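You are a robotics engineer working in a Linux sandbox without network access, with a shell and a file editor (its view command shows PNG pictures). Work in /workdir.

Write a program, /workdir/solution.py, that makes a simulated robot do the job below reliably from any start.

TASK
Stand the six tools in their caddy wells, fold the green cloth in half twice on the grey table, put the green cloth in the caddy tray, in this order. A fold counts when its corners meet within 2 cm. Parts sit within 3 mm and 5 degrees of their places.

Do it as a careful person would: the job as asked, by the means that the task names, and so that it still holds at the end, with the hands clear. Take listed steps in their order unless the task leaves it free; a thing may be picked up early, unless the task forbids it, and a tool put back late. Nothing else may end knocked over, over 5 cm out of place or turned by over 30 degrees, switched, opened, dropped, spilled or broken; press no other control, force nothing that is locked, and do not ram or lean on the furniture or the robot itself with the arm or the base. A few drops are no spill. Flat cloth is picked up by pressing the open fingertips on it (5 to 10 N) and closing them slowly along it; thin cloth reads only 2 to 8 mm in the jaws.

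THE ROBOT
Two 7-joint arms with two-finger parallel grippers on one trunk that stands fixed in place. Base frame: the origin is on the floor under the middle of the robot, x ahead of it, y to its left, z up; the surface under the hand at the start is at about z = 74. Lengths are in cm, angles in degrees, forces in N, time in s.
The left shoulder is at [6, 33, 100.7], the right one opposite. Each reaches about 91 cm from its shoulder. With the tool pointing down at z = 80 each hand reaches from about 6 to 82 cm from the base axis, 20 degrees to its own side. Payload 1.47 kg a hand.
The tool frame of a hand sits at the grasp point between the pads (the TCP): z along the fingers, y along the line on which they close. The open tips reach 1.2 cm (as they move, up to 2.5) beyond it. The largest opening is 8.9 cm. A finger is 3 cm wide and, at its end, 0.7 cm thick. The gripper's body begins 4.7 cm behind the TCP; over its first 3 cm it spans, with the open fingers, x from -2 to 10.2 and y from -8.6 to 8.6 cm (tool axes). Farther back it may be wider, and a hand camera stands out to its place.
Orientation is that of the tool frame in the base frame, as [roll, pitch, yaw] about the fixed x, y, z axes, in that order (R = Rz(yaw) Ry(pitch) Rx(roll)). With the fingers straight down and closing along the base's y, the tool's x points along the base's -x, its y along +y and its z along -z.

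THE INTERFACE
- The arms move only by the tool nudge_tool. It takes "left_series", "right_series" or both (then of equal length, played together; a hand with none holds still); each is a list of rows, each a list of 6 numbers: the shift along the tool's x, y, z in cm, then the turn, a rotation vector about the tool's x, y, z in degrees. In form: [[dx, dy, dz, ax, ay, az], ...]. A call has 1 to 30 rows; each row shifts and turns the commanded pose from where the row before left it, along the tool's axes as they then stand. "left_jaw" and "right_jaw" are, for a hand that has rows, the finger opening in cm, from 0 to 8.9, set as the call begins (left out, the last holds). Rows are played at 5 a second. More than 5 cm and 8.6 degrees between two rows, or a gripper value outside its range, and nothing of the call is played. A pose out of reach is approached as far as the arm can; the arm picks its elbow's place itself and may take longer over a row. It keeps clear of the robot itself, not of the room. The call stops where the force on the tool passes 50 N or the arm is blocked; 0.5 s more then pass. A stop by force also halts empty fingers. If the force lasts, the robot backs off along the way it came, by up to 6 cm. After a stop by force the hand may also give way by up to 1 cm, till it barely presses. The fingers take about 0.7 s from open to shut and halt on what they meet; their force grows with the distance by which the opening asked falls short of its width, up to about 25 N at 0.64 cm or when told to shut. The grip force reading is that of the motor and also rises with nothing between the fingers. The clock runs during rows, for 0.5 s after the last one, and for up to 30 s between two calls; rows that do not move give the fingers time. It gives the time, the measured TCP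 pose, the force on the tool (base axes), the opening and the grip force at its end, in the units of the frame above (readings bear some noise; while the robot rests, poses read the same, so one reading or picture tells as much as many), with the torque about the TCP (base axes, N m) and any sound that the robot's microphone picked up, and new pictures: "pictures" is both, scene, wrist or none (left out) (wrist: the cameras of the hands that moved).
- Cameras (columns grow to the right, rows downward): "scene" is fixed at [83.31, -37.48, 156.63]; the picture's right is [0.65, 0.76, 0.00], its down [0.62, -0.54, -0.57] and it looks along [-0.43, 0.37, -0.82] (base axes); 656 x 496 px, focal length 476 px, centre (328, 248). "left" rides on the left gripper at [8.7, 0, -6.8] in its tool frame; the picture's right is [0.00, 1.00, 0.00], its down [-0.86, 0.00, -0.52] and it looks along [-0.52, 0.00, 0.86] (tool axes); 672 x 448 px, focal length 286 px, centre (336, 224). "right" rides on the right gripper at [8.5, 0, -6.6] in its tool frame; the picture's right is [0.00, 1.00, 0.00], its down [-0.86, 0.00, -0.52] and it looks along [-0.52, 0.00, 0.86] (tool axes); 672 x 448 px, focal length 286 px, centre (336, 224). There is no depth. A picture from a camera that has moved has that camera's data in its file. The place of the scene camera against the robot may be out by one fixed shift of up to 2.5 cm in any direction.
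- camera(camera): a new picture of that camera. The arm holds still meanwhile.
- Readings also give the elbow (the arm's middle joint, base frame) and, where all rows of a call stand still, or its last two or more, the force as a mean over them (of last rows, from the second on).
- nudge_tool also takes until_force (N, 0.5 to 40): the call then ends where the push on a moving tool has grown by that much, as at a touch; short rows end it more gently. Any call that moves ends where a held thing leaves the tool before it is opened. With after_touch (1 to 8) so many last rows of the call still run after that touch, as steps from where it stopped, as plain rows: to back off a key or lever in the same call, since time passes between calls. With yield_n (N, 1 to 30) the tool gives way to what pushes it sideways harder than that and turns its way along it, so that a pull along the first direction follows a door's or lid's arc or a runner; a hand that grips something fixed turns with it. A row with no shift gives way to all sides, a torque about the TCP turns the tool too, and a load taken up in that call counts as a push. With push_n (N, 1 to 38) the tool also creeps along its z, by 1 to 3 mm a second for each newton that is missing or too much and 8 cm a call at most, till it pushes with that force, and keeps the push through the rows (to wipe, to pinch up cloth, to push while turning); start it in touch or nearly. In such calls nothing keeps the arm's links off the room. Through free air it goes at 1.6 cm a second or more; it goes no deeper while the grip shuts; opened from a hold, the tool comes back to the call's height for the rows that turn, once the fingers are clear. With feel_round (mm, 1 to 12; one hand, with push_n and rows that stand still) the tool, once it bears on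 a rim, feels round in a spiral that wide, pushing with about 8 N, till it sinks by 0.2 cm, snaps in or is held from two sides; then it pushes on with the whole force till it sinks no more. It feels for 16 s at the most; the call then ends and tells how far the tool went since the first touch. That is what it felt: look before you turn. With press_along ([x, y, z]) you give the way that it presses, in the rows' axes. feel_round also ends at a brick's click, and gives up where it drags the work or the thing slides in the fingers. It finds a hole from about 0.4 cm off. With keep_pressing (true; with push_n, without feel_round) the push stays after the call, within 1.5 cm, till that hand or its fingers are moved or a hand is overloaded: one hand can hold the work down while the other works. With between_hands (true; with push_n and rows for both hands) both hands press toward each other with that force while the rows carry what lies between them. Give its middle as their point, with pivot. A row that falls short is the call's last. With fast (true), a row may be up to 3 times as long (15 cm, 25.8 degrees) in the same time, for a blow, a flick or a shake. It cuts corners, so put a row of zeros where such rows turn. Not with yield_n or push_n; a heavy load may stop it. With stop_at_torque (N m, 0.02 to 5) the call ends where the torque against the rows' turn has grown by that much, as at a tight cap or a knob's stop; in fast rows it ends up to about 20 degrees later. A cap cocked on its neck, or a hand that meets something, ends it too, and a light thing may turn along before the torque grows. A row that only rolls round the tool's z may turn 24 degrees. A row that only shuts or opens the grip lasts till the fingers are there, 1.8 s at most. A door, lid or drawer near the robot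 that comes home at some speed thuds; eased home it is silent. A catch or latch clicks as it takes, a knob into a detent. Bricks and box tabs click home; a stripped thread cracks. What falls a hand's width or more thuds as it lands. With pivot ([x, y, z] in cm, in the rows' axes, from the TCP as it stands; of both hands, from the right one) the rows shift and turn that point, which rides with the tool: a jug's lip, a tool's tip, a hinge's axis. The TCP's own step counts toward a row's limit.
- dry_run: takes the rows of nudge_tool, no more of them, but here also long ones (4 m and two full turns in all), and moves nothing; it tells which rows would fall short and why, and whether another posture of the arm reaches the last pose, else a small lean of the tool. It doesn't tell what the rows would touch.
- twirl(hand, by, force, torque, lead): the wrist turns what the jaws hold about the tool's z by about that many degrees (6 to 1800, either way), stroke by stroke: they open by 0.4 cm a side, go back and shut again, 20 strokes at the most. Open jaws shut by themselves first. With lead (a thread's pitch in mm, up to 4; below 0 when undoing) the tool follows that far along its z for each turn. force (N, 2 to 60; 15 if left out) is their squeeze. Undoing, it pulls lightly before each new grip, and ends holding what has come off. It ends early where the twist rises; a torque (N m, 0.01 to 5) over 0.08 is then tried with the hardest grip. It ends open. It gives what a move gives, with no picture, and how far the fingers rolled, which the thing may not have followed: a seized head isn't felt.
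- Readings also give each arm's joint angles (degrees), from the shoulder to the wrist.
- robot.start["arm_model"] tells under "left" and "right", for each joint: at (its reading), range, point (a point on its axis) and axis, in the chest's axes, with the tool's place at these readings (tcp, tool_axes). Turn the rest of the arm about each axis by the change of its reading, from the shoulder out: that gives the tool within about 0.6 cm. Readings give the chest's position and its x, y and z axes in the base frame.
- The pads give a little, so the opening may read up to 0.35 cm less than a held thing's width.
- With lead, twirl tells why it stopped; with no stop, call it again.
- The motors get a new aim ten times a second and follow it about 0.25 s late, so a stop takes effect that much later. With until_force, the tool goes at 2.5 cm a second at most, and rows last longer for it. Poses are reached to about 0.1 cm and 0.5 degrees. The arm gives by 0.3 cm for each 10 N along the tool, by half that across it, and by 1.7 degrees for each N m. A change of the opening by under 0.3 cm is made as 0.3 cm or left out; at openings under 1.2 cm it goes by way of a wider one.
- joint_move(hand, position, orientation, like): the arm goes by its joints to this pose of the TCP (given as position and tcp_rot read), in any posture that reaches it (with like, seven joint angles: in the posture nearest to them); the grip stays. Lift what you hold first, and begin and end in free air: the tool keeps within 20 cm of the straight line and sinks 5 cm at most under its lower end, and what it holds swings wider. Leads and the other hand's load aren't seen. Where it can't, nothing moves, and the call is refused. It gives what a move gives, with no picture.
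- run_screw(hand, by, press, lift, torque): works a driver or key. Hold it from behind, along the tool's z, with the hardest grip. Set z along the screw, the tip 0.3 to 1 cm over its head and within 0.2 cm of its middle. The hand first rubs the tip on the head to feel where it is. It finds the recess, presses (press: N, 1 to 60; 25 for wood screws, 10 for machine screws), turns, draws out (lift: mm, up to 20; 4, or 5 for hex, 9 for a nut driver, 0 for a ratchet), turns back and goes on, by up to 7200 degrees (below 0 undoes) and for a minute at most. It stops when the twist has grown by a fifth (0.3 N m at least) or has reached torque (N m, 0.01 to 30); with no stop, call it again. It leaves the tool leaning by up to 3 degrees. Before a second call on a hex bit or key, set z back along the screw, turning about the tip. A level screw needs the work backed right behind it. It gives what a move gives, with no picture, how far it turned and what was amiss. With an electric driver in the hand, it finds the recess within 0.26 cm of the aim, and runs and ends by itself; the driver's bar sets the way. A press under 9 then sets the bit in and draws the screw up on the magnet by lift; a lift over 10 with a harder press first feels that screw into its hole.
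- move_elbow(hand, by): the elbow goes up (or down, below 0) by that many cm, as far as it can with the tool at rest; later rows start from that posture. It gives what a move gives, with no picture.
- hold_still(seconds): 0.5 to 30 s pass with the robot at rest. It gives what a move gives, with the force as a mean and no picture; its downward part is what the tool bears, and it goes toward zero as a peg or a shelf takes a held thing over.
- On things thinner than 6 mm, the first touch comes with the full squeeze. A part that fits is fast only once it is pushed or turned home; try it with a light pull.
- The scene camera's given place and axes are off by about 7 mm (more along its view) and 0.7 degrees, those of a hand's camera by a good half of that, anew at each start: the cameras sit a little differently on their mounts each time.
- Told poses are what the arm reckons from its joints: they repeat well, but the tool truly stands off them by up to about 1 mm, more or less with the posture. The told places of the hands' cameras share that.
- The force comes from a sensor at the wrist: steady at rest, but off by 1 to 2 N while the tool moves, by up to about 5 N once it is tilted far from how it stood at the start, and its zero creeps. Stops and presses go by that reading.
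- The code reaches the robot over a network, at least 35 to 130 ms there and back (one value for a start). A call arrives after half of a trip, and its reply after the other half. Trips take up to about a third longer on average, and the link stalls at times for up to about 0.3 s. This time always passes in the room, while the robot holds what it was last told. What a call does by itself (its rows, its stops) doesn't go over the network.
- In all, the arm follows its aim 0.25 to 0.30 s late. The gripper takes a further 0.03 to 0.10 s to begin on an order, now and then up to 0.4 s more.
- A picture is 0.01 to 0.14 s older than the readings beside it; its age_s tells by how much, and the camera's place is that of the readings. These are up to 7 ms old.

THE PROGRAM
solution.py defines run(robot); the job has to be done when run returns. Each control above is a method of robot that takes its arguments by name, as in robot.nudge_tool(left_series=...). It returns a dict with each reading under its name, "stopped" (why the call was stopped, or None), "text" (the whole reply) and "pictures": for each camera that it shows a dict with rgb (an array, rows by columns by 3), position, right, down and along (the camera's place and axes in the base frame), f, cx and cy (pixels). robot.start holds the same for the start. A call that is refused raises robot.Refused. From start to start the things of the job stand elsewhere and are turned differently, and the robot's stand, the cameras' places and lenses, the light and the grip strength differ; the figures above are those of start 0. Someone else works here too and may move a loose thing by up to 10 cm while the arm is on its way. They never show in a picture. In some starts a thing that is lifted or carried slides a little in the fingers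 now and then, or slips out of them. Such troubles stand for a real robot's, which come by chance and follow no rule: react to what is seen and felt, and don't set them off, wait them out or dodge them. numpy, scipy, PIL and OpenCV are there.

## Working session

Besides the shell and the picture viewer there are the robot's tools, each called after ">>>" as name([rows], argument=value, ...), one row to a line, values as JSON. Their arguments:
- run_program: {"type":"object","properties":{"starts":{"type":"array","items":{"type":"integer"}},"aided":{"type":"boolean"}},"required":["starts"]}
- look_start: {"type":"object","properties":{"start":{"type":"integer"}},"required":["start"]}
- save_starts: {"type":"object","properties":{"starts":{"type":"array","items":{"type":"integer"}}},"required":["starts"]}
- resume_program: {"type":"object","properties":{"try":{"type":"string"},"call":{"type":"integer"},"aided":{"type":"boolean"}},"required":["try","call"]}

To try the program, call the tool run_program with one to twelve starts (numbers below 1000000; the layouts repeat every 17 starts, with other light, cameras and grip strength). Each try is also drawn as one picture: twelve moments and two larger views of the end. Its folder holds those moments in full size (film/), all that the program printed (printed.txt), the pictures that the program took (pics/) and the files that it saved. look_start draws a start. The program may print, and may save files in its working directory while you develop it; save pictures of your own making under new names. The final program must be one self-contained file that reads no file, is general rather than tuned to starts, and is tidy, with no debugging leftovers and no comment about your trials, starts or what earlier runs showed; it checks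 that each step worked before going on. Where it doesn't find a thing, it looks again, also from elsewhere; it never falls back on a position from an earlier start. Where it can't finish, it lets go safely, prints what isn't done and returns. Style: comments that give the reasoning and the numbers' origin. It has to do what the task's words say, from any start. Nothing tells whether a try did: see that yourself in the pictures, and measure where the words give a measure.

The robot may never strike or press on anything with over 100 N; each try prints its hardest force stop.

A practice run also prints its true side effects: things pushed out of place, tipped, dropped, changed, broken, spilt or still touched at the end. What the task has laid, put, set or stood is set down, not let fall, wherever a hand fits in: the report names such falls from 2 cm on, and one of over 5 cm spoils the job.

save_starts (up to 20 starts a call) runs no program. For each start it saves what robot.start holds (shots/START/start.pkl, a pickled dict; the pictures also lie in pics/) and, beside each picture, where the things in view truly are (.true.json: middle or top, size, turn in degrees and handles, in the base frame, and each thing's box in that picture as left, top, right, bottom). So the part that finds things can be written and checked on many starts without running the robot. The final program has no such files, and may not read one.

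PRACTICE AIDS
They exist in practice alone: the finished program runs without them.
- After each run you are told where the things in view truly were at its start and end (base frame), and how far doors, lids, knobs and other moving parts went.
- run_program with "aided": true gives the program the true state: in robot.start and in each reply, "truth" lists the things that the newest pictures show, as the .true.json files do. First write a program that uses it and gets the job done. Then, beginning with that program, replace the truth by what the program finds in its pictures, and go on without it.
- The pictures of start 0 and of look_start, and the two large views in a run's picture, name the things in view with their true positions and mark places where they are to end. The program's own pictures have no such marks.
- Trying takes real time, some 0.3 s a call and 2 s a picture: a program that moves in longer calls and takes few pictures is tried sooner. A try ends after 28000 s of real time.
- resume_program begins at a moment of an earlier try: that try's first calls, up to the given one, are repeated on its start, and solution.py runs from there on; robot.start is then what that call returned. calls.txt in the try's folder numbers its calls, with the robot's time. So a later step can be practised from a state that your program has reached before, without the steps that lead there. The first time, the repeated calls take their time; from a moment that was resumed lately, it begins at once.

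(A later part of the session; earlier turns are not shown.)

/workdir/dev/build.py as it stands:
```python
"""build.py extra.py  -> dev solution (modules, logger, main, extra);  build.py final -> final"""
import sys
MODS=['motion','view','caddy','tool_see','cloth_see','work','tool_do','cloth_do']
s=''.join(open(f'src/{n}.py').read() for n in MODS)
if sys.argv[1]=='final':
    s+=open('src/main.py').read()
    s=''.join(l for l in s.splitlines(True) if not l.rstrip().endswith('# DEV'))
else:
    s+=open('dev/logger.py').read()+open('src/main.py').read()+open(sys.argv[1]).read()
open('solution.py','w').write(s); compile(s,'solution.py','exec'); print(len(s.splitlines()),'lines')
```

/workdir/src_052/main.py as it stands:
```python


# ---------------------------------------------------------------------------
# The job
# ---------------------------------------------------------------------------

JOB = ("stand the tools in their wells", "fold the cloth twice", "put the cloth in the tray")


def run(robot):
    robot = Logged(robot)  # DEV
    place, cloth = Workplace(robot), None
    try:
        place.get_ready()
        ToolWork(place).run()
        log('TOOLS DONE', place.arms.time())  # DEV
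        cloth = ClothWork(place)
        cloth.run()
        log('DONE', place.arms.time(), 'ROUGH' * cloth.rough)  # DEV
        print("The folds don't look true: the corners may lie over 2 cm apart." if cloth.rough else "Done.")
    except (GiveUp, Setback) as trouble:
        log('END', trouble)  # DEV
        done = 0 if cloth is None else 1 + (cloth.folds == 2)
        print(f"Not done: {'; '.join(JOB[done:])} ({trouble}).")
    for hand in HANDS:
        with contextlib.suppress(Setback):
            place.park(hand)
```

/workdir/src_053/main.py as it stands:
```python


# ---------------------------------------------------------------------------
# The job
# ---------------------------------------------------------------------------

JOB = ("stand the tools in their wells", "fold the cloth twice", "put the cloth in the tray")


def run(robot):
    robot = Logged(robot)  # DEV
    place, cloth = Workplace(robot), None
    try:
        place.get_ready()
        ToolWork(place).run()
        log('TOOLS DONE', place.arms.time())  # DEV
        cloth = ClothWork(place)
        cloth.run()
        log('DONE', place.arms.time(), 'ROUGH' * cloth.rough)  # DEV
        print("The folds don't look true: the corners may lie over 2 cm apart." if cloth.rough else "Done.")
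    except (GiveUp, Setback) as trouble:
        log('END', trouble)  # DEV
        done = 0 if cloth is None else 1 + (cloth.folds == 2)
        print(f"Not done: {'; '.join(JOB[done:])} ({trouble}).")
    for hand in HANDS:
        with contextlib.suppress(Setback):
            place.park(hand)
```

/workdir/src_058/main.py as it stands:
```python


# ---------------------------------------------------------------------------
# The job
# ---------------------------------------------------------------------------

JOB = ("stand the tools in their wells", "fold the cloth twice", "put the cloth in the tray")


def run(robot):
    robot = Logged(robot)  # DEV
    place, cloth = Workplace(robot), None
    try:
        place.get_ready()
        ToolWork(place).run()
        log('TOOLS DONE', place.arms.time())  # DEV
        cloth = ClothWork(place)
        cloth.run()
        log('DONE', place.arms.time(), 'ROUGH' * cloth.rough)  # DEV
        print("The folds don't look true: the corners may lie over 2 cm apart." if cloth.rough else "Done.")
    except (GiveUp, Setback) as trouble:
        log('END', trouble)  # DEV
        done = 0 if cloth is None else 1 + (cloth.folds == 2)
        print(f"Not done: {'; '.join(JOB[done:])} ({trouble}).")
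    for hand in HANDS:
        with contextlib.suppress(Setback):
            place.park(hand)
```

```bash
cd /workdir; python3 dev/build.py final; awk 'length>120' solution.py | wc -l; grep -n "DEV\|fold_pinches\|FOLD_PINCHES" solution.py; python3 -m py_compile solution.py && echo compiled; cp solution.py sol_059.py; wc -l solution.py; diff sol_058.py solution.py
```

```text
2175 lines
0
compiled
2175 solution.py
957c957,958
<             self.arms.move(**{hand: [pose(out, max(p[2], CLEAR), p[3]), pose(out, CLEAR + 12, p[3])]}, step=3)
---
>             if not self.arms.move(**{hand: [pose(out, max(p[2], CLEAR), p[3]), pose(out, CLEAR + 12, p[3])]}, step=3):
>                 self.arms.move(**{hand: self.way_to(hand, PARKED[hand])}, step=3)  # it may get out sideways
1723c1724,1725
< DOG_EAR = 0.95  # a corner that looks so blunt is turned in, by 2 cm or more
---
> DOG_EAR = 0.95     # a corner that looks so blunt is turned in, by 2 cm or more
> LONGEST_EAR = 4.2  # the tip of a blunter one lies beyond where a stroke begins
1800c1802
<                 if DOG_EAR <= blunt[k] < 3 and not self.hands.was_held(box.to_base(corners[k])):
---
>                 if DOG_EAR <= blunt[k] < LONGEST_EAR and not self.hands.was_held(box.to_base(corners[k])):
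1921,1922c1923
< # The opening and the push for the first fold, taken in turn when a pinch fails.
< FOLD_PINCHES = ((3.8, 9), (3.6, 10), (4.5, 8))
---
> FOLD_PINCH = (3.8, 9)  # the opening and the push that raise a single ridge; a wider or harder pinch raises two
1940c1941
<         self.fold_pinches = itertools.cycle(FOLD_PINCHES)
---
>         self.undone = {1: 0, 2: 0}            # how often each fold had to be undone
1968c1969
<         opening, push = next(self.fold_pinches)
---
>         opening, push = FOLD_PINCH
2009,2010c2010,2011
<         # the wrist turns from -270. The arc itself lays it 0.4 cm too far; this adds two thirds of the rest.
<         beyond = 0.002 * max(self.tray_plan(DIAGONAL - 2.6)[0][0][3] + 270, 0)
---
>         # the wrist turns from -270. The arc itself lays it 0.4 cm too far; this adds half of the rest.
>         beyond = 0.0015 * max(self.tray_plan(DIAGONAL - 2.6)[0][0][3] + 270, 0)
2017c2018
<                (0.79, 0.54, 2.5, -40), (0.93, 0.3, 0.4, -40), (1, 0.14, 0.2, -40))
---
>                (0.79, 0.54, 2.5, -40), (0.93, 0.3, 0.25, -40), (1, 0.14, 0, -40))
2090,2091c2091,2092
<         A layer that ends 1.2 cm short leaves the other 0.6 cm longer than the 15.9 cm of
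<         a true half. One that lies askew widens the open side and notches its corner.
---
>         A layer that ends 1.2 cm short leaves the other 0.6 cm longer than the 15.9 cm of a true half. One that
>         lies askew lengthens the open side, from a true 31.9 or 16.1 cm, and one that is tucked notches a corner.
2095a2097
>         slack = 0.1 * min(self.undone[self.folds], 4)  # each attempt creases the cloth, so less is asked each time
2097c2099
<             return (np.abs(sides[1::2] - 15.9).max() < 0.6 and sides[0] < 32.8 and blunt[:2].max() < 0.85
---
>             return (np.abs(sides[1::2] - 15.9).max() < 0.6 and sides[0] < 32.4 + slack and blunt[:2].max() < 0.85
2098a2101,2102
>         if not self.patted and (sides[1] > 16.6 + slack or box.misfit > 0.62 + slack):
>             return False
2121a2126
>             self.undone[self.folds] += 1
```

>>> run_program(starts=[500,501,502,503,504,505,506,507,508,509])

```text
start 500: the program ran to its end; ended at 1421 s after 559 calls; force stops 0; side effects: none; picture: runs/059_start500/film.png
truly, at the start (base frame, cm): putty pot middle [45.5, 17.9, 76.9], turned 88.0 degrees; lens fluid bottle middle [44.7, 10.9, 77.4], turned 88.0 degrees; air blower middle [54.3, 13.5, 79.8], turned 88.0 degrees; red lens brush middle [54.6, 7.0, 78.8], turned 88.0 degrees; screen spray middle [54.1, 20.2, 79.5], turned 88.0 degrees; swab tube middle [45.5, 5.5, 78.5], turned 88.0 degrees; green cloth middle [40.6, -21.8, 76.0], its own corners [[46.8, -15.1, 74.5], [37.4, -18.1, 74.1], [34.9, -33.4, 74.1], [48.5, -22.4, 74.1]], 22% lying open; grey table top [58.5, -32.2, 74.0], turned -90.0 degrees; caddy tray top [49.5, 13.2, 74.4], turned 88.0 degrees; cleaning caddy middle [44.5, 13.4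, 75.2], turned 88.0 degrees; thumb nut middle [46.3, 49.2, 83.6], turned -90.0 degrees; scrap tray middle [48.5, 40.5, 75.2], turned -90.0 degrees
truly, at the end (base frame, cm): putty pot middle [32.5, 19.7, 76.9], turned 88.0 degrees; lens fluid bottle middle [37.1, 7.2, 77.4], turned 119.0 degrees; air blower middle [32.2, 13.3, 79.8], turned 88.0 degrees; red lens brush middle [37.4, 13.2, 78.8], turned 87.0 degrees; screen spray middle [32.1, 7.4, 79.5], turned 88.0 degrees; swab tube middle [37.5, 19.5, 78.5], turned 88.0 degrees; green cloth middle [49.5, 13.5, 74.8], its own corners [[42.1, 6.9, 76.4], [41.7, 6.0, 75.3], [42.1, 6.0, 74.8], [43.0, 7.3, 74.5]], 25% lying open; caddy tray top [49.5, 13.2, 74.4], turned 88.0 degrees; thumb nut middle [46.3, 49.2, 83.6], turned -90.0 degrees; contact lid middle [46.3, 55.5, 82.2], turned -90.0 degrees; cell frame middle [46.3, 55.5, 81.0], turned -90.0 degrees; battery cell middle [46.3, 52.1, 78.1], turned -90.0 degrees; powerpack base middle [46.3, 55.5, 79.0], turned -90.0 degrees; scrap tray middle [48.5, 40.5, 75.2], turned -90.0 degrees
Done.

start 501: the program ran to its end; ended at 1906 s after 767 calls; force stops 0; side effects: none; picture: runs/059_start501/film.png
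truly, at the start (base frame, cm): putty pot middle [45.4, 12.5, 76.9], turned 91.0 degrees; lens fluid bottle middle [45.1, 5.5, 77.4], turned 91.0 degrees; air blower middle [54.5, 8.7, 79.8], turned 91.0 degrees; red lens brush middle [55.1, 2.2, 78.8], turned 91.0 degrees; screen spray middle [53.8, 15.4, 79.5], turned 91.0 degrees; swab tube middle [46.2, 0.2, 78.5], turned 91.0 degrees; green cloth middle [42.6, -32.7, 75.7], its own corners [[46.6, -23.7, 74.1], [37.8, -29.6, 74.1], [32.4, -40.9, 74.1], [48.3, -34.6, 74.7]], 26% lying open; grey table top [58.5, -47.2, 74.0], turned -90.0 degrees; caddy tray top [49.7, 8.1, 74.4], turned 91.0 degrees; thumb nut middle [46.3, 34.2, 83.6], turned -90.0 degrees; cleaning caddy middle [44.7, 8.0, 75.2], turned 91.0 degrees; scrap tray middle [48.5, 25.5, 75.2], turned -90.0 degrees; contact lid middle [46.3, 40.5, 82.2], turned -90.0 degrees; cell frame middle [46.3, 40.5, 81.0], turned -90.0 degrees; powerpack base middle [46.3, 40.5, 79.0], turned -90.0 degrees; thumb nut middle [46.3, 46.8, 83.6], turned -90.0 degrees
truly, at the end (base frame, cm): putty pot middle [32.3, 13.7, 76.9], turned 95.0 degrees; lens fluid bottle middle [37.7, 1.4, 77.4], turned 41.0 degrees; air blower middle [32.4, 7.3, 79.8], turned 91.0 degrees; red lens brush middle [37.5, 7.3, 78.8], turned 92.0 degrees; screen spray middle [32.6, 1.3, 79.5], turned 91.0 degrees; swab tube middle [37.3, 13.8, 78.5], turned 91.0 degrees; green cloth middle [49.2, 8.4, 75.0], its own corners [[41.5, 0.4, 75.0], [43.2, 1.8, 75.4], [43.5, -0.1, 75.2], [42.3, 2.6, 74.7]], 26% lying open; grey table top [58.5, -47.2, 74.0], turned -90.0 degrees; caddy tray top [49.7, 8.1, 74.4], turned 91.0 degrees; thumb nut middle [46.3, 46.8, 83.6], turned -90.0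 degrees; contact lid middle [46.3, 40.5, 82.2], turned -90.0 degrees; thumb nut middle [46.3, 34.2, 83.6], turned -90.0 degrees; cell frame middle [46.3, 40.5, 81.0], turned -90.0 degrees; new cell middle [46.3, 55.5, 77.7], turned -90.0 degrees; powerpack base middle [46.3, 40.5, 79.0], turned -90.0 degrees; scrap tray middle [48.5, 25.5, 75.2], turned -90.0 degrees
The folds don't look true: the corners may lie over 2 cm apart.

start 502: the program ran to its end; ended at 640 s after 239 calls; force stops 0; side effects: none; picture: runs/059_start502/film.png
truly, at the start (base frame, cm): putty pot middle [38.2, 2.9, 76.9], turned 152.0 degrees; lens fluid bottle middle [44.2, -0.8, 77.4], turned 152.0 degrees; air blower middle [46.0, 9.0, 79.8], turned 152.0 degrees; red lens brush middle [52.0, 6.5, 78.8], turned 152.0 degrees; screen spray middle [39.8, 11.7, 79.5], turned 152.0 degrees; swab tube middle [49.4, -2.3, 78.5], turned 152.0 degrees; green cloth middle [42.0, -30.6, 75.6], its own corners [[47.5, -22.4, 74.1], [38.0, -27.1, 74.1], [32.3, -38.1, 74.1], [48.2, -32.2, 74.5]], 23% lying open; grey table top [58.5, -47.2, 74.0], turned -90.0 degrees; caddy tray top [44.2, 4.6, 74.4], turned 152.0 degrees; cleaning caddy middle [41.9, 0.1, 75.2], turned 152.0 degrees; thumb nut middle [46.3, 34.2, 83.6], turned -90.0 degrees; scrap tray middle [48.5, 25.5, 75.2], turned -90.0 degrees; contact lid middle [46.3, 40.5, 82.2], turned -90.0 degrees; cell frame middle [46.3, 40.5, 81.0], turned -90.0 degrees; powerpack base middle [46.3, 40.5, 79.0], turned -90.0 degrees; thumb nut middle [46.3, 46.8, 83.6], turned -90.0 degrees
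truly, at the end (base frame, cm): putty pot middle [30.9, -7.9, 76.9], turned 152.0 degrees; lens fluid bottle middle [44.2, -9.1, 77.4], turned -170.0 degrees; air blower middle [36.5, -10.7, 79.8], turned 140.0 degrees; red lens brush middle [38.9, -6.3, 78.8], turned 153.0 degrees; screen spray middle [41.9, -13.5, 79.5], turned 153.0 degrees; swab tube middle [33.3, -3.3, 78.5], turned 152.0 degrees; green cloth middle [44.2, 4.7, 74.8], its own corners [[46.9, -5.3, 75.1], [47.6, -5.4, 74.8], [47.6, -5.4, 74.6], [48.1, -5.4, 74.5]], 26% lying open; caddy tray top [44.2, 4.6, 74.4], turned 152.0 degrees; thumb nut middle [46.3, 46.8, 83.6], turned -90.0 degrees; contact lid middle [46.3, 40.5, 82.2], turned -90.0 degrees; thumb nut middle [46.3, 34.2, 83.6], turned -90.0 degrees; cell frame middle [46.3, 40.5, 81.0], turned -90.0 degrees; new cell middle [46.3, 55.5, 77.7], turned -90.0 degrees; powerpack base middle [46.3, 40.5, 79.0], turned -90.0 degrees; cell stand middle [46.3, 55.5, 75.1], turned -90.0 degrees; scrap tray middle [48.5, 25.5, 75.2], turned -90.0 degrees
Done.

start 503: the program ran to its end; ended at 2239 s after 906 calls; force stops 0; side effects: none; picture: runs/059_start503/film.png
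truly, at the start (base frame, cm): putty pot middle [42.8, 1.6, 76.9], turned -78.0 degrees; lens fluid bottle middle [41.8, 8.6, 77.4], turned -78.0 degrees; air blower middle [33.2, 3.6, 79.8], turned -78.0 degrees; red lens brush middle [31.3, 9.8, 78.8], turned -78.0 degrees; screen spray middle [35.1, -2.8, 79.5], turned -78.0 degrees; swab tube middle [39.7, 13.5, 78.5], turned -78.0 degrees; green cloth middle [41.6, -29.6, 75.9], its own corners [[47.8, -20.5, 74.1], [38.5, -25.6, 74.1], [31.4, -38.1, 74.1], [44.3, -30.0, 74.2]], 21% lying open; grey table top [58.5, -42.2, 74.0], turned -90.0 degrees; caddy tray top [37.8, 5.1, 74.4], turned -78.0 degrees; cleaning caddy middle [42.7, 6.2, 75.2], turned -78.0 degrees; scrap tray middle [48.5, 30.5, 75.2], turned -90.0 degrees; thumb nut middle [46.3, 39.2, 83.6], turned -90.0 degrees
truly, at the end (base frame, cm): putty pot middle [55.9, 2.9, 76.9], turned -78.0 degrees; lens fluid bottle middle [48.4, 13.9, 77.4], turned -123.0 degrees; air blower middle [54.5, 9.2, 79.8], turned -78.0 degrees; red lens brush middle [49.6, 8.0, 78.8], turned -77.0 degrees; swab tube middle [51.1, 1.8, 78.5], turned -77.0 degrees; green cloth middle [45.1, -26.6, 74.3], its own corners [[30.3, -10.7, 75.4], [60.1, -11.7, 74.8], [60.6, -42.8, 74.1], [30.5, -40.7, 74.1]], 95% lying open; grey table top [58.5, -42.2, 74.0], turned -90.0 degrees; caddy tray top [37.8, 5.1, 74.4], turned -78.0 degrees
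Not done: fold the cloth twice; put the cloth in the tray (the cloth won't lie as it should).

start 504: the program ran to its end; ended at 623 s after 251 calls; force stops 0; side effects: none; picture: runs/059_start504/film.png
truly, at the start (base frame, cm): putty pot middle [41.2, 14.5, 76.9], turned 105.0 degrees; lens fluid bottle middle [42.5, 7.6, 77.4], turned 105.0 degrees; air blower middle [50.9, 12.9, 79.8], turned 105.0 degrees; red lens brush middle [53.0, 6.8, 78.8], turned 105.0 degrees; screen spray middle [48.7, 19.3, 79.5], turned 105.0 degrees; swab tube middle [44.8, 2.7, 78.5], turned 105.0 degrees; green cloth middle [42.4, -24.7, 75.7], its own corners [[51.2, -17.4, 74.2], [42.1, -21.3, 74.1], [31.2, -32.2, 74.1], [48.6, -29.1, 74.1]], 20% lying open; grey table top [58.5, -42.2, 74.0], turned -90.0 degrees; caddy tray top [46.4, 11.2, 74.4], turned 105.0 degrees; thumb nut middle [46.3, 39.2, 83.6], turned -90.0 degrees; scrap tray middle [48.5, 30.5, 75.2], turned -90.0 degrees; contact lid middle [46.3, 45.5, 82.2], turned -90.0 degrees; powerpack base middle [46.3, 45.5, 79.0], turned -90.0 degrees; powerpack leaflet middle [80.4, 45.5, 87.3], turned -90.0 degrees; cleaning caddy middle [41.6, 10.0, 75.2], turned 105.0 degrees; cell stand middle [46.3, 60.5, 75.1], turned -90.0 degrees
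truly, at the end (base frame, cm): putty pot middle [28.1, 12.8, 76.9], turned 104.0 degrees; lens fluid bottle middle [36.1, 2.0, 77.4], turned 60.0 degrees; air blower middle [29.7, 6.5, 79.8], turned 105.0 degrees; red lens brush middle [34.5, 7.9, 78.8], turned 105.0 degrees; screen spray middle [31.2, 0.8, 79.5], turned 105.0 degrees; swab tube middle [33.0, 14.1, 78.5], turned 105.0 degrees; green cloth middle [46.4, 11.8, 74.8], its own corners [[41.5, 2.2, 74.5], [41.0, 2.9, 75.1], [41.0, 2.5, 74.8], [41.4, 2.3, 74.7]], 26% lying open; grey table top [58.5, -42.2, 74.0], turned -90.0 degrees; caddy tray top [46.3, 11.4, 74.4], turned 105.0 degrees; thumb nut middle [46.3, 39.2, 83.6], turned -90.0 degrees; thumb nut middle [46.3, 51.8, 83.6], turned -90.0 degrees; contact lid middle [46.3, 45.5, 82.2], turned -90.0 degrees; cell frame middle [46.3, 45.5, 81.0], turned -90.0 degrees; battery cell middle [46.3, 42.1, 78.1], turned -90.0 degrees; powerpack base middle [46.3, 45.5, 79.0], turned -90.0 degrees; new cell middle [46.3, 60.5, 77.7], turned -90.0 degrees
Done.

start 505: the program ran to its end; ended at 1784 s after 732 calls; force stops 0; side effects: none; picture: runs/059_start505/film.png
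truly, at the start (base frame, cm): putty pot middle [45.7, 4.8, 76.9], turned 11.0 degrees; lens fluid bottle middle [38.8, 3.9, 77.4], turned 11.0 degrees; air blower middle [43.6, -4.8, 79.8], turned 11.0 degrees; red lens brush middle [37.3, -6.6, 78.8], turned 11.0 degrees; screen spray middle [50.0, -3.0, 79.5], turned 11.0 degrees; swab tube middle [33.8, 1.9, 78.5], turned 11.0 degrees; green cloth middle [50.1, -30.1, 75.6], its own corners [[53.5, -19.9, 74.1], [48.6, -26.8, 74.1], [41.5, -42.5, 74.1], [57.3, -30.8, 74.1]], 21% lying open; grey table top [63.5, -42.2, 74.0], turned -90.0 degrees; caddy tray top [42.1, -0.2, 74.4], turned 11.0 degrees; cleaning caddy middle [41.1, 4.7, 75.2], turned 11.0 degrees
truly, at the end (base frame, cm): putty pot middle [44.6, 17.8, 76.9], turned 11.0 degrees; lens fluid bottle middle [33.4, 10.5, 77.4], turned -34.0 degrees; air blower middle [38.3, 16.5, 79.8], turned 11.0 degrees; red lens brush middle [39.3, 11.5, 78.8], turned 11.0 degrees; screen spray middle [32.4, 15.4, 79.5], turned 12.0 degrees; swab tube middle [45.6, 12.8, 78.5], turned 12.0 degrees; green cloth middle [42.4, 0.5, 74.9], its own corners [[48.8, 8.7, 75.6], [45.6, 9.0, 75.7], [48.6, 8.6, 76.0], [48.5, 9.4, 74.9]], 26% lying open; grey table top [63.5, -42.2, 74.0], turned -90.0 degrees; caddy tray top [42.1, -0.3, 74.4], turned 11.0 degrees; thumb nut middle [51.3, 39.2, 83.6], turned -90.0 degrees; thumb nut middle [51.3, 51.8, 83.6], turned -90.0 degrees; contact lid middle [51.3, 45.5, 82.2], turned -90.0 degrees; cell frame middle [51.3, 45.5, 81.0], turned -90.0 degrees; powerpack base middle [51.3, 45.5, 79.0], turned -90.0 degrees; new cell middle [51.3, 60.5, 77.7], turned -90.0 degrees; cell stand middle [51.3, 60.5, 75.1], turned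 -90.0 degrees
Done.

start 506: the program ran to its end; ended at 878 s after 345 calls; force stops 0; side effects: none; picture: runs/059_start506/film.png
truly, at the start (base frame, cm): putty pot middle [37.7, 6.9, 76.9], turned 159.0 degrees; lens fluid bottle middle [44.1, 3.9, 77.4], turned 159.0 degrees; air blower middle [44.8, 13.8, 79.8], turned 159.0 degrees; red lens brush middle [51.0, 11.9, 78.8], turned 159.0 degrees; screen spray middle [38.3, 15.8, 79.5], turned 159.0 degrees; swab tube middle [49.4, 2.9, 78.5], turned 159.0 degrees; green cloth middle [34.7, -22.5, 75.9], its own corners [[43.0, -15.4, 74.5], [32.5, -19.7, 74.1], [26.1, -32.0, 74.1], [43.0, -21.2, 74.1]], 23% lying open; grey table top [58.5, -42.2, 74.0], turned -90.0 degrees; caddy tray top [43.5, 9.2, 74.4], turned 159.0 degrees; thumb nut middle [46.3, 39.2, 83.6], turned -90.0 degrees; scrap tray middle [48.5, 30.5, 75.2], turned -90.0 degrees; battery cell middle [46.3, 42.1, 78.1], turned -90.0 degrees; contact lid middle [46.3, 45.5, 82.2], turned -90.0 degrees; cleaning caddy middle [41.6, 4.5, 75.2], turned 159.0 degrees; cell frame middle [46.3, 45.5, 81.0], turned -90.0 degrees; scorched cell middle [46.3, 44.4, 78.1], turned -90.0 degrees
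truly, at the end (base frame, cm): putty pot middle [31.5, -4.5, 76.9], turned 158.0 degrees; lens fluid bottle middle [44.9, -4.4, 77.4], turned -164.0 degrees; air blower middle [37.5, -6.9, 79.8], turned 136.0 degrees; red lens brush middle [39.3, -2.2, 78.8], turned 158.0 degrees; screen spray middle [43.1, -9.0, 79.5], turned 158.0 degrees; swab tube middle [33.4, 0.1, 78.5], turned 158.0 degrees; green cloth middle [43.7, 9.5, 74.8], its own corners [[47.4, -0.3, 75.4], [48.0, -0.2, 74.8], [47.9, -0.3, 74.6], [47.7, -0.3, 74.5]], 26% lying open; caddy tray top [43.5, 9.3, 74.4], turned 159.0 degrees; thumb nut middle [46.3, 39.2, 83.6], turned -90.0 degrees; contact lid middle [46.3, 45.5, 82.2], turned -90.0 degrees; cell frame middle [46.3, 45.5, 81.0], turned -90.0 degrees; scorched cell middle [46.3, 44.4, 78.1], turned -90.0 degrees; battery cell middle [46.3, 46.6, 78.1], turned -90.0 degrees; battery cell middle [46.3, 42.1, 78.1], turned -90.0 degrees; battery cell middle [46.3, 48.9, 78.1], turned -90.0 degrees; powerpack base middle [46.3, 45.5, 79.0], turned -90.0 degrees
Done.

start 507: the program ran to its end; ended at 873 s after 345 calls; force stops 0; side effects: none; picture: runs/059_start507/film.png
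truly, at the start (base frame, cm): putty pot middle [39.5, 12.1, 76.9], turned -164.0 degrees; lens fluid bottle middle [46.3, 13.6, 77.4], turned -164.0 degrees; air blower middle [40.8, 21.9, 79.8], turned -164.0 degrees; red lens brush middle [46.9, 24.2, 78.8], turned -164.0 degrees; screen spray middle [34.5, 19.5, 79.5], turned -164.0 degrees; swab tube middle [51.1, 16.0, 78.5], turned -164.0 degrees; green cloth middle [43.7, -20.4, 75.6], its own corners [[49.2, -10.2, 74.1], [41.9, -16.1, 74.1], [33.0, -29.9, 74.1], [48.7, -23.2, 74.4]], 26% lying open; grey table top [63.5, -37.2, 74.0], turned -90.0 degrees; caddy tray top [42.6, 17.4, 74.4], turned -164.0 degrees; cleaning caddy middle [44.0, 12.6, 75.2], turned -164.0 degrees; thumb nut middle [51.3, 44.2, 83.6], turned -90.0 degrees; scrap tray middle [53.5, 35.5, 75.2], turned -90.0 degrees; contact lid middle [51.3, 50.5, 82.2], turned -90.0 degrees; battery cell middle [51.3, 47.1, 78.1], turned -90.0 degrees; cell frame middle [51.3, 50.5, 81.0], turned -90.0 degrees; scorched cell middle [51.3, 49.4, 78.1], turned -90.0 degrees
truly, at the end (base frame, cm): putty pot middle [41.7, -0.7, 76.9], turned -164.0 degrees; lens fluid bottle middle [52.1, 7.6, 77.4], turned -126.0 degrees; air blower middle [47.9, 1.1, 79.8], turned -163.0 degrees; red lens brush middle [46.4, 5.9, 78.8], turned -163.0 degrees; screen spray middle [53.7, 2.7, 79.5], turned -164.0 degrees; swab tube middle [40.3, 4.1, 78.5], turned -163.0 degrees; green cloth middle [43.0, 17.6, 74.8], its own corners [[51.7, 11.9, 74.7], [52.7, 12.9, 75.3], [52.4, 12.7, 75.4], [52.2, 12.5, 74.5]], 26% lying open; grey table top [63.5, -37.2, 74.0], turned -90.0 degrees; caddy tray top [42.6, 17.5, 74.4], turned -164.0 degrees; thumb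 nut middle [51.3, 44.2, 83.6], turned -90.0 degrees; contact lid middle [51.3, 50.5, 82.2], turned -90.0 degrees; thumb nut middle [51.3, 56.8, 83.6], turned -90.0 degrees; cell frame middle [51.3, 50.5, 81.0], turned -90.0 degrees; powerpack base middle [51.3, 50.5, 79.0], turned -90.0 degrees; scrap tray middle [53.5, 35.5, 75.2], turned -90.0 degrees; cell stand middle [51.3, 65.5, 75.1], turned -90.0 degrees
Done.

start 508: the program ran to its end; ended at 806 s after 304 calls; force stops 0; side effects: none; picture: runs/059_start508/film.png
truly, at the start (base frame, cm): putty pot middle [38.6, 13.5, 76.9], turned -125.0 degrees; lens fluid bottle middle [43.1, 18.9, 77.4], turned -125.0 degrees; air blower middle [33.5, 21.9, 79.8], turned -125.0 degrees; red lens brush middle [36.9, 27.5, 78.8], turned -125.0 degrees; screen spray middle [30.1, 16.1, 79.5], turned -125.0 degrees; swab tube middle [45.3, 23.8, 78.5], turned -125.0 degrees; green cloth middle [43.9, -19.5, 75.5], its own corners [[51.0, -10.1, 74.1], [42.5, -16.4, 74.1], [33.3, -31.0, 74.1], [53.4, -23.3, 74.1]], 27% lying open; grey table top [58.5, -32.2, 74.0], turned -90.0 degrees; caddy tray top [37.8, 19.5, 74.4], turned -125.0 degrees; thumb nut middle [46.3, 49.2, 83.6], turned -90.0 degrees; scrap tray middle [48.5, 40.5, 75.2], turned -90.0 degrees; contact lid middle [46.3, 55.5, 82.2], turned -90.0 degrees; cell frame middle [46.3, 55.5, 81.0], turned -90.0 degrees; cleaning caddy middle [41.9, 16.7, 75.2], turned -125.0 degrees; powerpack base middle [46.3, 55.5, 79.0], turned -90.0 degrees; powerpack leaflet middle [80.3, 55.5, 87.3], turned -90.0 degrees
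truly, at the end (base frame, cm): putty pot middle [48.5, 4.9, 76.9], turned -125.0 degrees; lens fluid bottle middle [51.4, 18.0, 77.4], turned -94.0 degrees; air blower middle [52.1, 10.2, 79.8], turned -125.0 degrees; red lens brush middle [48.0, 13.1, 78.8], turned -125.0 degrees; screen spray middle [55.5, 15.2, 79.5], turned -125.0 degrees; swab tube middle [44.3, 7.8, 78.5], turned -125.0 degrees; green cloth middle [38.6, 20.3, 74.8], its own corners [[49.0, 21.9, 74.6], [49.0, 22.1, 74.5], [48.4, 21.8, 76.0], [49.1, 21.8, 75.2]], 26% lying open; caddy tray top [37.7, 19.6, 74.4], turned -125.0 degrees; thumb nut middle [46.3, 49.2, 83.6], turned -90.0 degrees; contact lid middle [46.3, 55.5, 82.2], turned -90.0 degrees; cell frame middle [46.3, 55.5, 81.0], turned -90.0 degrees; powerpack base middle [46.3, 55.5, 79.0], turned -90.0 degrees; scrap tray middle [48.5, 40.5, 75.2], turned -90.0 degrees; cell stand middle [46.3, 70.5, 75.1], turned -90.0 degrees
Done.

start 509: the program ran to its end; ended at 970 s after 371 calls; force stops 0; side effects: none; picture: runs/059_start509/film.png
truly, at the start (base frame, cm): putty pot middle [42.4, 9.6, 76.9], turned -129.0 degrees; lens fluid bottle middle [47.1, 14.7, 77.4], turned -129.0 degrees; air blower middle [37.8, 18.3, 79.8], turned -129.0 degrees; red lens brush middle [41.5, 23.7, 78.8], turned -129.0 degrees; screen spray middle [34.0, 12.8, 79.5], turned -129.0 degrees; swab tube middle [49.6, 19.5, 78.5], turned -129.0 degrees; green cloth middle [47.5, -25.3, 75.9], its own corners [[53.0, -15.9, 74.1], [44.0, -21.2, 74.1], [37.8, -35.0, 74.1], [50.9, -25.6, 74.1]], 20% lying open; grey table top [63.5, -37.2, 74.0], turned -90.0 degrees; caddy tray top [41.9, 15.7, 74.4], turned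 -129.0 degrees; cleaning caddy middle [45.8, 12.6, 75.2], turned -129.0 degrees; thumb nut middle [51.3, 44.2, 83.6], turned -90.0 degrees; scrap tray middle [53.5, 35.5, 75.2], turned -90.0 degrees; contact lid middle [51.3, 50.5, 82.2], turned -90.0 degrees; battery cell middle [51.3, 47.1, 78.1], turned -90.0 degrees; cell frame middle [51.3, 50.5, 81.0], turned -90.0 degrees; scorched cell middle [51.3, 49.4, 78.1], turned -90.0 degrees
truly, at the end (base frame, cm): putty pot middle [51.7, 0.4, 76.9], turned -129.0 degrees; lens fluid bottle middle [55.4, 13.1, 77.4], turned -106.0 degrees; air blower middle [55.7, 5.4, 79.8], turned -129.0 degrees; red lens brush middle [51.7, 8.6, 78.8], turned -128.0 degrees; screen spray middle [59.4, 10.0, 79.5], turned -129.0 degrees; swab tube middle [47.7, 3.6, 78.5], turned -129.0 degrees; green cloth middle [42.7, 15.6, 74.8], its own corners [[52.8, 16.1, 75.7], [51.7, 16.9, 74.5], [53.2, 16.5, 74.9], [53.1, 16.4, 75.1]], 26% lying open; caddy tray top [41.9, 15.8, 74.4], turned -129.0 degrees; thumb nut middle [51.3, 44.2, 83.6], turned -90.0 degrees; contact lid middle [51.3, 50.5, 82.2], turned -90.0 degrees; cell frame middle [51.3, 50.5, 81.0], turned -90.0 degrees; powerpack base middle [51.3, 50.5, 79.0], turned -90.0 degrees; scrap tray middle [53.5, 35.5, 75.2], turned -90.0 degrees
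Done.
```

```bash
cd /workdir; cat dev/judge058.py; cmp solution.py sol_059.py && echo same
```

```text
import numpy as np
W={'pot':(6.01,12.2),'bottle':(-6.42,7.2),'blower':(-0.41,12.2),'brush':(-0.41,7.2),'spray':(-6.42,12.2),'swab':(6.01,7.2)}
D={
400:((44.2,4.5,152),[(30.9,-8),(44.1,-9.2),(36.7,-10.8),(39,-6.4),(41.9,-13.7),(33.2,-3.4)],(44.4,4.5),[[47.3,-5.7,74.8],[46.8,-5.2,75.9],[47.7,-5.8,74.5],[47.4,-5.4,74.7]]),
402:((46.5,11.3,105),[(28.3,12.8),(36.4,2),(30,6.5),(34.8,7.8),(31.5,.8),(33.1,14)],(46.7,11.1),[[40.8,2.2,74.6],[41.0,2.1,74.5],[41.5,2.0,75.3],[41.6,1.7,75.1]]),
403:((42.2,-.2,11),[(44.6,17.8),(33.5,10.4),(38.4,16.5),(39.4,11.7),(32.6,15.3),(45.7,12.9)],(42.5,0),[[48.1,9.1,75.3],[48.5,8.4,75.0],[47.0,9.7,76.1],[47.8,8.3,76.4]]),
404:((43.5,9.2,158.6),[(31.6,-4.6),(45,-4.6),(37.5,-6.9),(39.4,-2.2),(43.2,-9.2),(33.5,0)],(43.7,9.3),[[47.7,-1.0,74.6],[47.6,-0.1,75.2],[48.5,-0.5,75.4],[46.5,-0.3,74.7]]),
405:((42.6,17.4,-164),[(41.8,-.7),(52.3,7.5),(47.9,1.1),(46.5,5.9),(53.7,2.8),(40.4,4.1)],(42.8,17.4),[[51.6,11.9,74.6],[52.3,12.5,74.5],[52.1,12.2,75.9],[51.8,12.2,74.5]]),
406:((37.7,19.6,-125),[(48.5,4.9),(51.4,17.8),(52,10.1),(47.9,13),(55.5,15),(44.2,7.7)],(39,19.4),[[49.7,21.5,75.1],[48.7,20.5,75.4],[49.3,22.4,75.7],[49.0,20.4,75.4]]),
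407:((41.9,15.7,-129),[(51.6,.4),(55.5,13),(55.6,5.2),(51.6,8.5),(59.4,10),(47.7,3.5)],(42.5,16.2),[[53.4,17.3,74.8],[52.8,16.3,75.0],[52.9,17.6,74.9],[51.4,16.5,76.3]]),
408:((37.3,14.7,-91),[(54.4,8.6),(49.7,21),(54.5,15),(49.5,15),(54.6,20.8),(49.4,8.6)],(37.7,15.3),[[45.7,22.1,74.9],[43.1,23.0,75.1],[45.5,22.5,75.6],[45.9,21.9,74.5]]),
409:((45.7,-2.6,52),[(35.8,12.7),(32.2,-.2),(31.8,7.7),(35.7,4.6),(28.1,3),(39.8,9.6)],(45.5,-2.2),[[34.9,-3.8,75.4],[34.9,-3.2,74.9],[34.8,-3.6,74.8],[35.8,-2.7,75.5]]),
410:((42.1,9.9,86.6),[(25.4,16.9),(29.5,4.2),(24.9,10.5),(29.9,10.2),(24.6,4.6),(30.3,16.6)],(42,9.7),[[34.0,2.9,74.5],[35.1,3.9,74.5],[34.3,2.7,75.3],[34.4,2.1,75.0]]),
411:((49.4,4.6,94),[(31.8,9.4),(37.7,-2.7),(32.3,2.9),(37.2,3.4),(32.8,-3),(36.8,9.6)],(49.8,4.4),[[42.8,-3.4,74.6],[42.6,-3.3,74.5],[42.6,-3.2,75.2],[42.5,-3.8,74.9]])}
for k,(tr,tools,mid,c) in D.items():
    a=np.radians(tr[2]); A=np.array([[np.cos(a),np.sin(a)],[-np.sin(a),np.cos(a)]])
    own=lambda p:(np.array(p)[...,:2]-tr[:2])@A.T
    e=[np.linalg.norm(own(t)+(0,-5)-w) for t,w in zip(tools,W.values())]
    c=np.array(c); d=np.linalg.norm(c[:,None]-c,axis=2); d2=np.linalg.norm((c[:,None]-c)[...,:2],axis=2)
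    print(k,'tool err max %.2f'%max(e),'corners 3D %.2f 2D %.2f'%(d.max(),d2.max()),'cloth mid',own(mid).round(1),'corner out %.1f'%np.abs(own(c)).max())
print()
for k,(tr,tools,mid,c) in D.items():
    c=np.array(c); c=c[np.argsort(-c[:,2],kind='stable')]; d=c[:,:2].mean(0)-mid; d/=np.linalg.norm(d)
    a=np.arctan2(d[1],d[0])+np.radians(225); A=np.array([[np.cos(a),np.sin(a)],[-np.sin(a),np.cos(a)]])
    print(k,*[np.r_[(p-c[3])[:2]@A.T,p[2]-c[3,2]].round(1) for p in c[:3]])
same
```

```bash
cd /workdir; for s in 500 501 503 505 508; do echo "== $s"; cat runs/059_start$s/printed.txt | tail -20; done; ls runs/059_start503
```

```text
== 500
Done.
== 501
The folds don't look true: the corners may lie over 2 cm apart.
== 503
Not done: fold the cloth twice; put the cloth in the tray (the cloth won't lie as it should).
== 505
Done.
== 508
Done.
calls.txt
film
film.png
pics
printed.txt
solution.py
```

```bash
cd /workdir; cat > dev/judge059.py <<'EOF'
import numpy as np
W={'pot':(6.01,12.2),'bottle':(-6.42,7.2),'blower':(-0.41,12.2),'brush':(-0.41,7.2),'spray':(-6.42,12.2),'swab':(6.01,7.2)}
D={
500:((49.5,13.2,88),[(32.5,19.7),(37.1,7.2),(32.2,13.3),(37.4,13.2),(32.1,7.4),(37.5,19.5)],(49.5,13.5),[[42.1,6.9,76.4],[41.7,6.0,75.3],[42.1,6.0,74.8],[43.0,7.3,74.5]]),
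501:((49.7,8.1,91),[(32.3,13.7),(37.7,1.4),(32.4,7.3),(37.5,7.3),(32.6,1.3),(37.3,13.8)],(49.2,8.4),[[41.5,0.4,75.0],[43.2,1.8,75.4],[43.5,-0.1,75.2],[42.3,2.6,74.7]]),
502:((44.2,4.6,152),[(30.9,-7.9),(44.2,-9.1),(36.5,-10.7),(38.9,-6.3),(41.9,-13.5),(33.3,-3.3)],(44.2,4.7),[[46.9,-5.3,75.1],[47.6,-5.4,74.8],[47.6,-5.4,74.6],[48.1,-5.4,74.5]]),
504:((46.3,11.4,105),[(28.1,12.8),(36.1,2.0),(29.7,6.5),(34.5,7.9),(31.2,0.8),(33.0,14.1)],(46.4,11.8),[[41.5,2.2,74.5],[41.0,2.9,75.1],[41.0,2.5,74.8],[41.4,2.3,74.7]]),
505:((42.1,-.3,11),[(44.6,17.8),(33.4,10.5),(38.3,16.5),(39.3,11.5),(32.4,15.4),(45.6,12.8)],(42.4,.5),[[48.8,8.7,75.6],[45.6,9.0,75.7],[48.6,8.6,76.0],[48.5,9.4,74.9]]),
506:((43.5,9.3,158.6),[(31.5,-4.5),(44.9,-4.4),(37.5,-6.9),(39.3,-2.2),(43.1,-9.0),(33.4,0.1)],(43.7,9.5),[[47.4,-0.3,75.4],[48.0,-0.2,74.8],[47.9,-0.3,74.6],[47.7,-0.3,74.5]]),
507:((42.6,17.5,-164),[(41.7,-.7),(52.1,7.6),(47.9,1.1),(46.4,5.9),(53.7,2.7),(40.3,4.1)],(43,17.6),[[51.7,11.9,74.7],[52.7,12.9,75.3],[52.4,12.7,75.4],[52.2,12.5,74.5]]),
508:((37.7,19.6,-125),[(48.5,4.9),(51.4,18.0),(52.1,10.2),(48.0,13.1),(55.5,15.2),(44.3,7.8)],(38.6,20.3),[[49.0,21.9,74.6],[49.0,22.1,74.5],[48.4,21.8,76.0],[49.1,21.8,75.2]]),
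509:((41.9,15.8,-129),[(51.7,.4),(55.4,13.1),(55.7,5.4),(51.7,8.6),(59.4,10),(47.7,3.6)],(42.7,15.6),[[52.8,16.1,75.7],[51.7,16.9,74.5],[53.2,16.5,74.9],[53.1,16.4,75.1]])}
for k,(tr,tools,mid,c) in D.items():
    a=np.radians(tr[2]); A=np.array([[np.cos(a),np.sin(a)],[-np.sin(a),np.cos(a)]])
    own=lambda p:(np.array(p)[...,:2]-tr[:2])@A.T
    e=[np.linalg.norm(own(t)+(0,-5)-w) for t,w in zip(tools,W.values())]
    c=np.array(c); d=np.linalg.norm(c[:,None]-c,axis=2); d2=np.linalg.norm((c[:,None]-c)[...,:2],axis=2)
    print(k,'tool err max %.2f'%max(e),'corners 3D %.2f 2D %.2f'%(d.max(),d2.max()),'cloth mid',own(mid).round(1),'corner out %.1f'%np.abs(own(c)).max())
EOF
python3 dev/judge059.py
```

```text
500 tool err max 0.13 corners 3D 2.14 2D 1.84 cloth mid [0.3 0. ] corner out 7.5
501 tool err max 0.18 corners 3D 3.00 2D 2.95 cloth mid [0.3 0.5] corner out 8.3
502 tool err max 0.16 corners 3D 1.35 2D 1.20 cloth mid [ 0.  -0.1] corner out 8.1
504 tool err max 0.16 corners 3D 1.05 2D 0.86 cloth mid [ 0.4 -0.2] corner out 7.6
505 tool err max 0.14 corners 3D 3.22 2D 3.21 cloth mid [0.4 0.7] corner out 8.5
506 tool err max 0.13 corners 3D 0.95 2D 0.61 cloth mid [-0.1 -0.3] corner out 7.7
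507 tool err max 0.19 corners 3D 1.54 2D 1.41 cloth mid [-0.4  0. ] corner out 8.4
508 tool err max 0.21 corners 3D 1.64 2D 0.70 cloth mid [-1.1  0.3] corner out 8.5
509 tool err max 0.24 corners 3D 1.81 2D 1.55 cloth mid [-0.3  0.7] corner out 8.3
```

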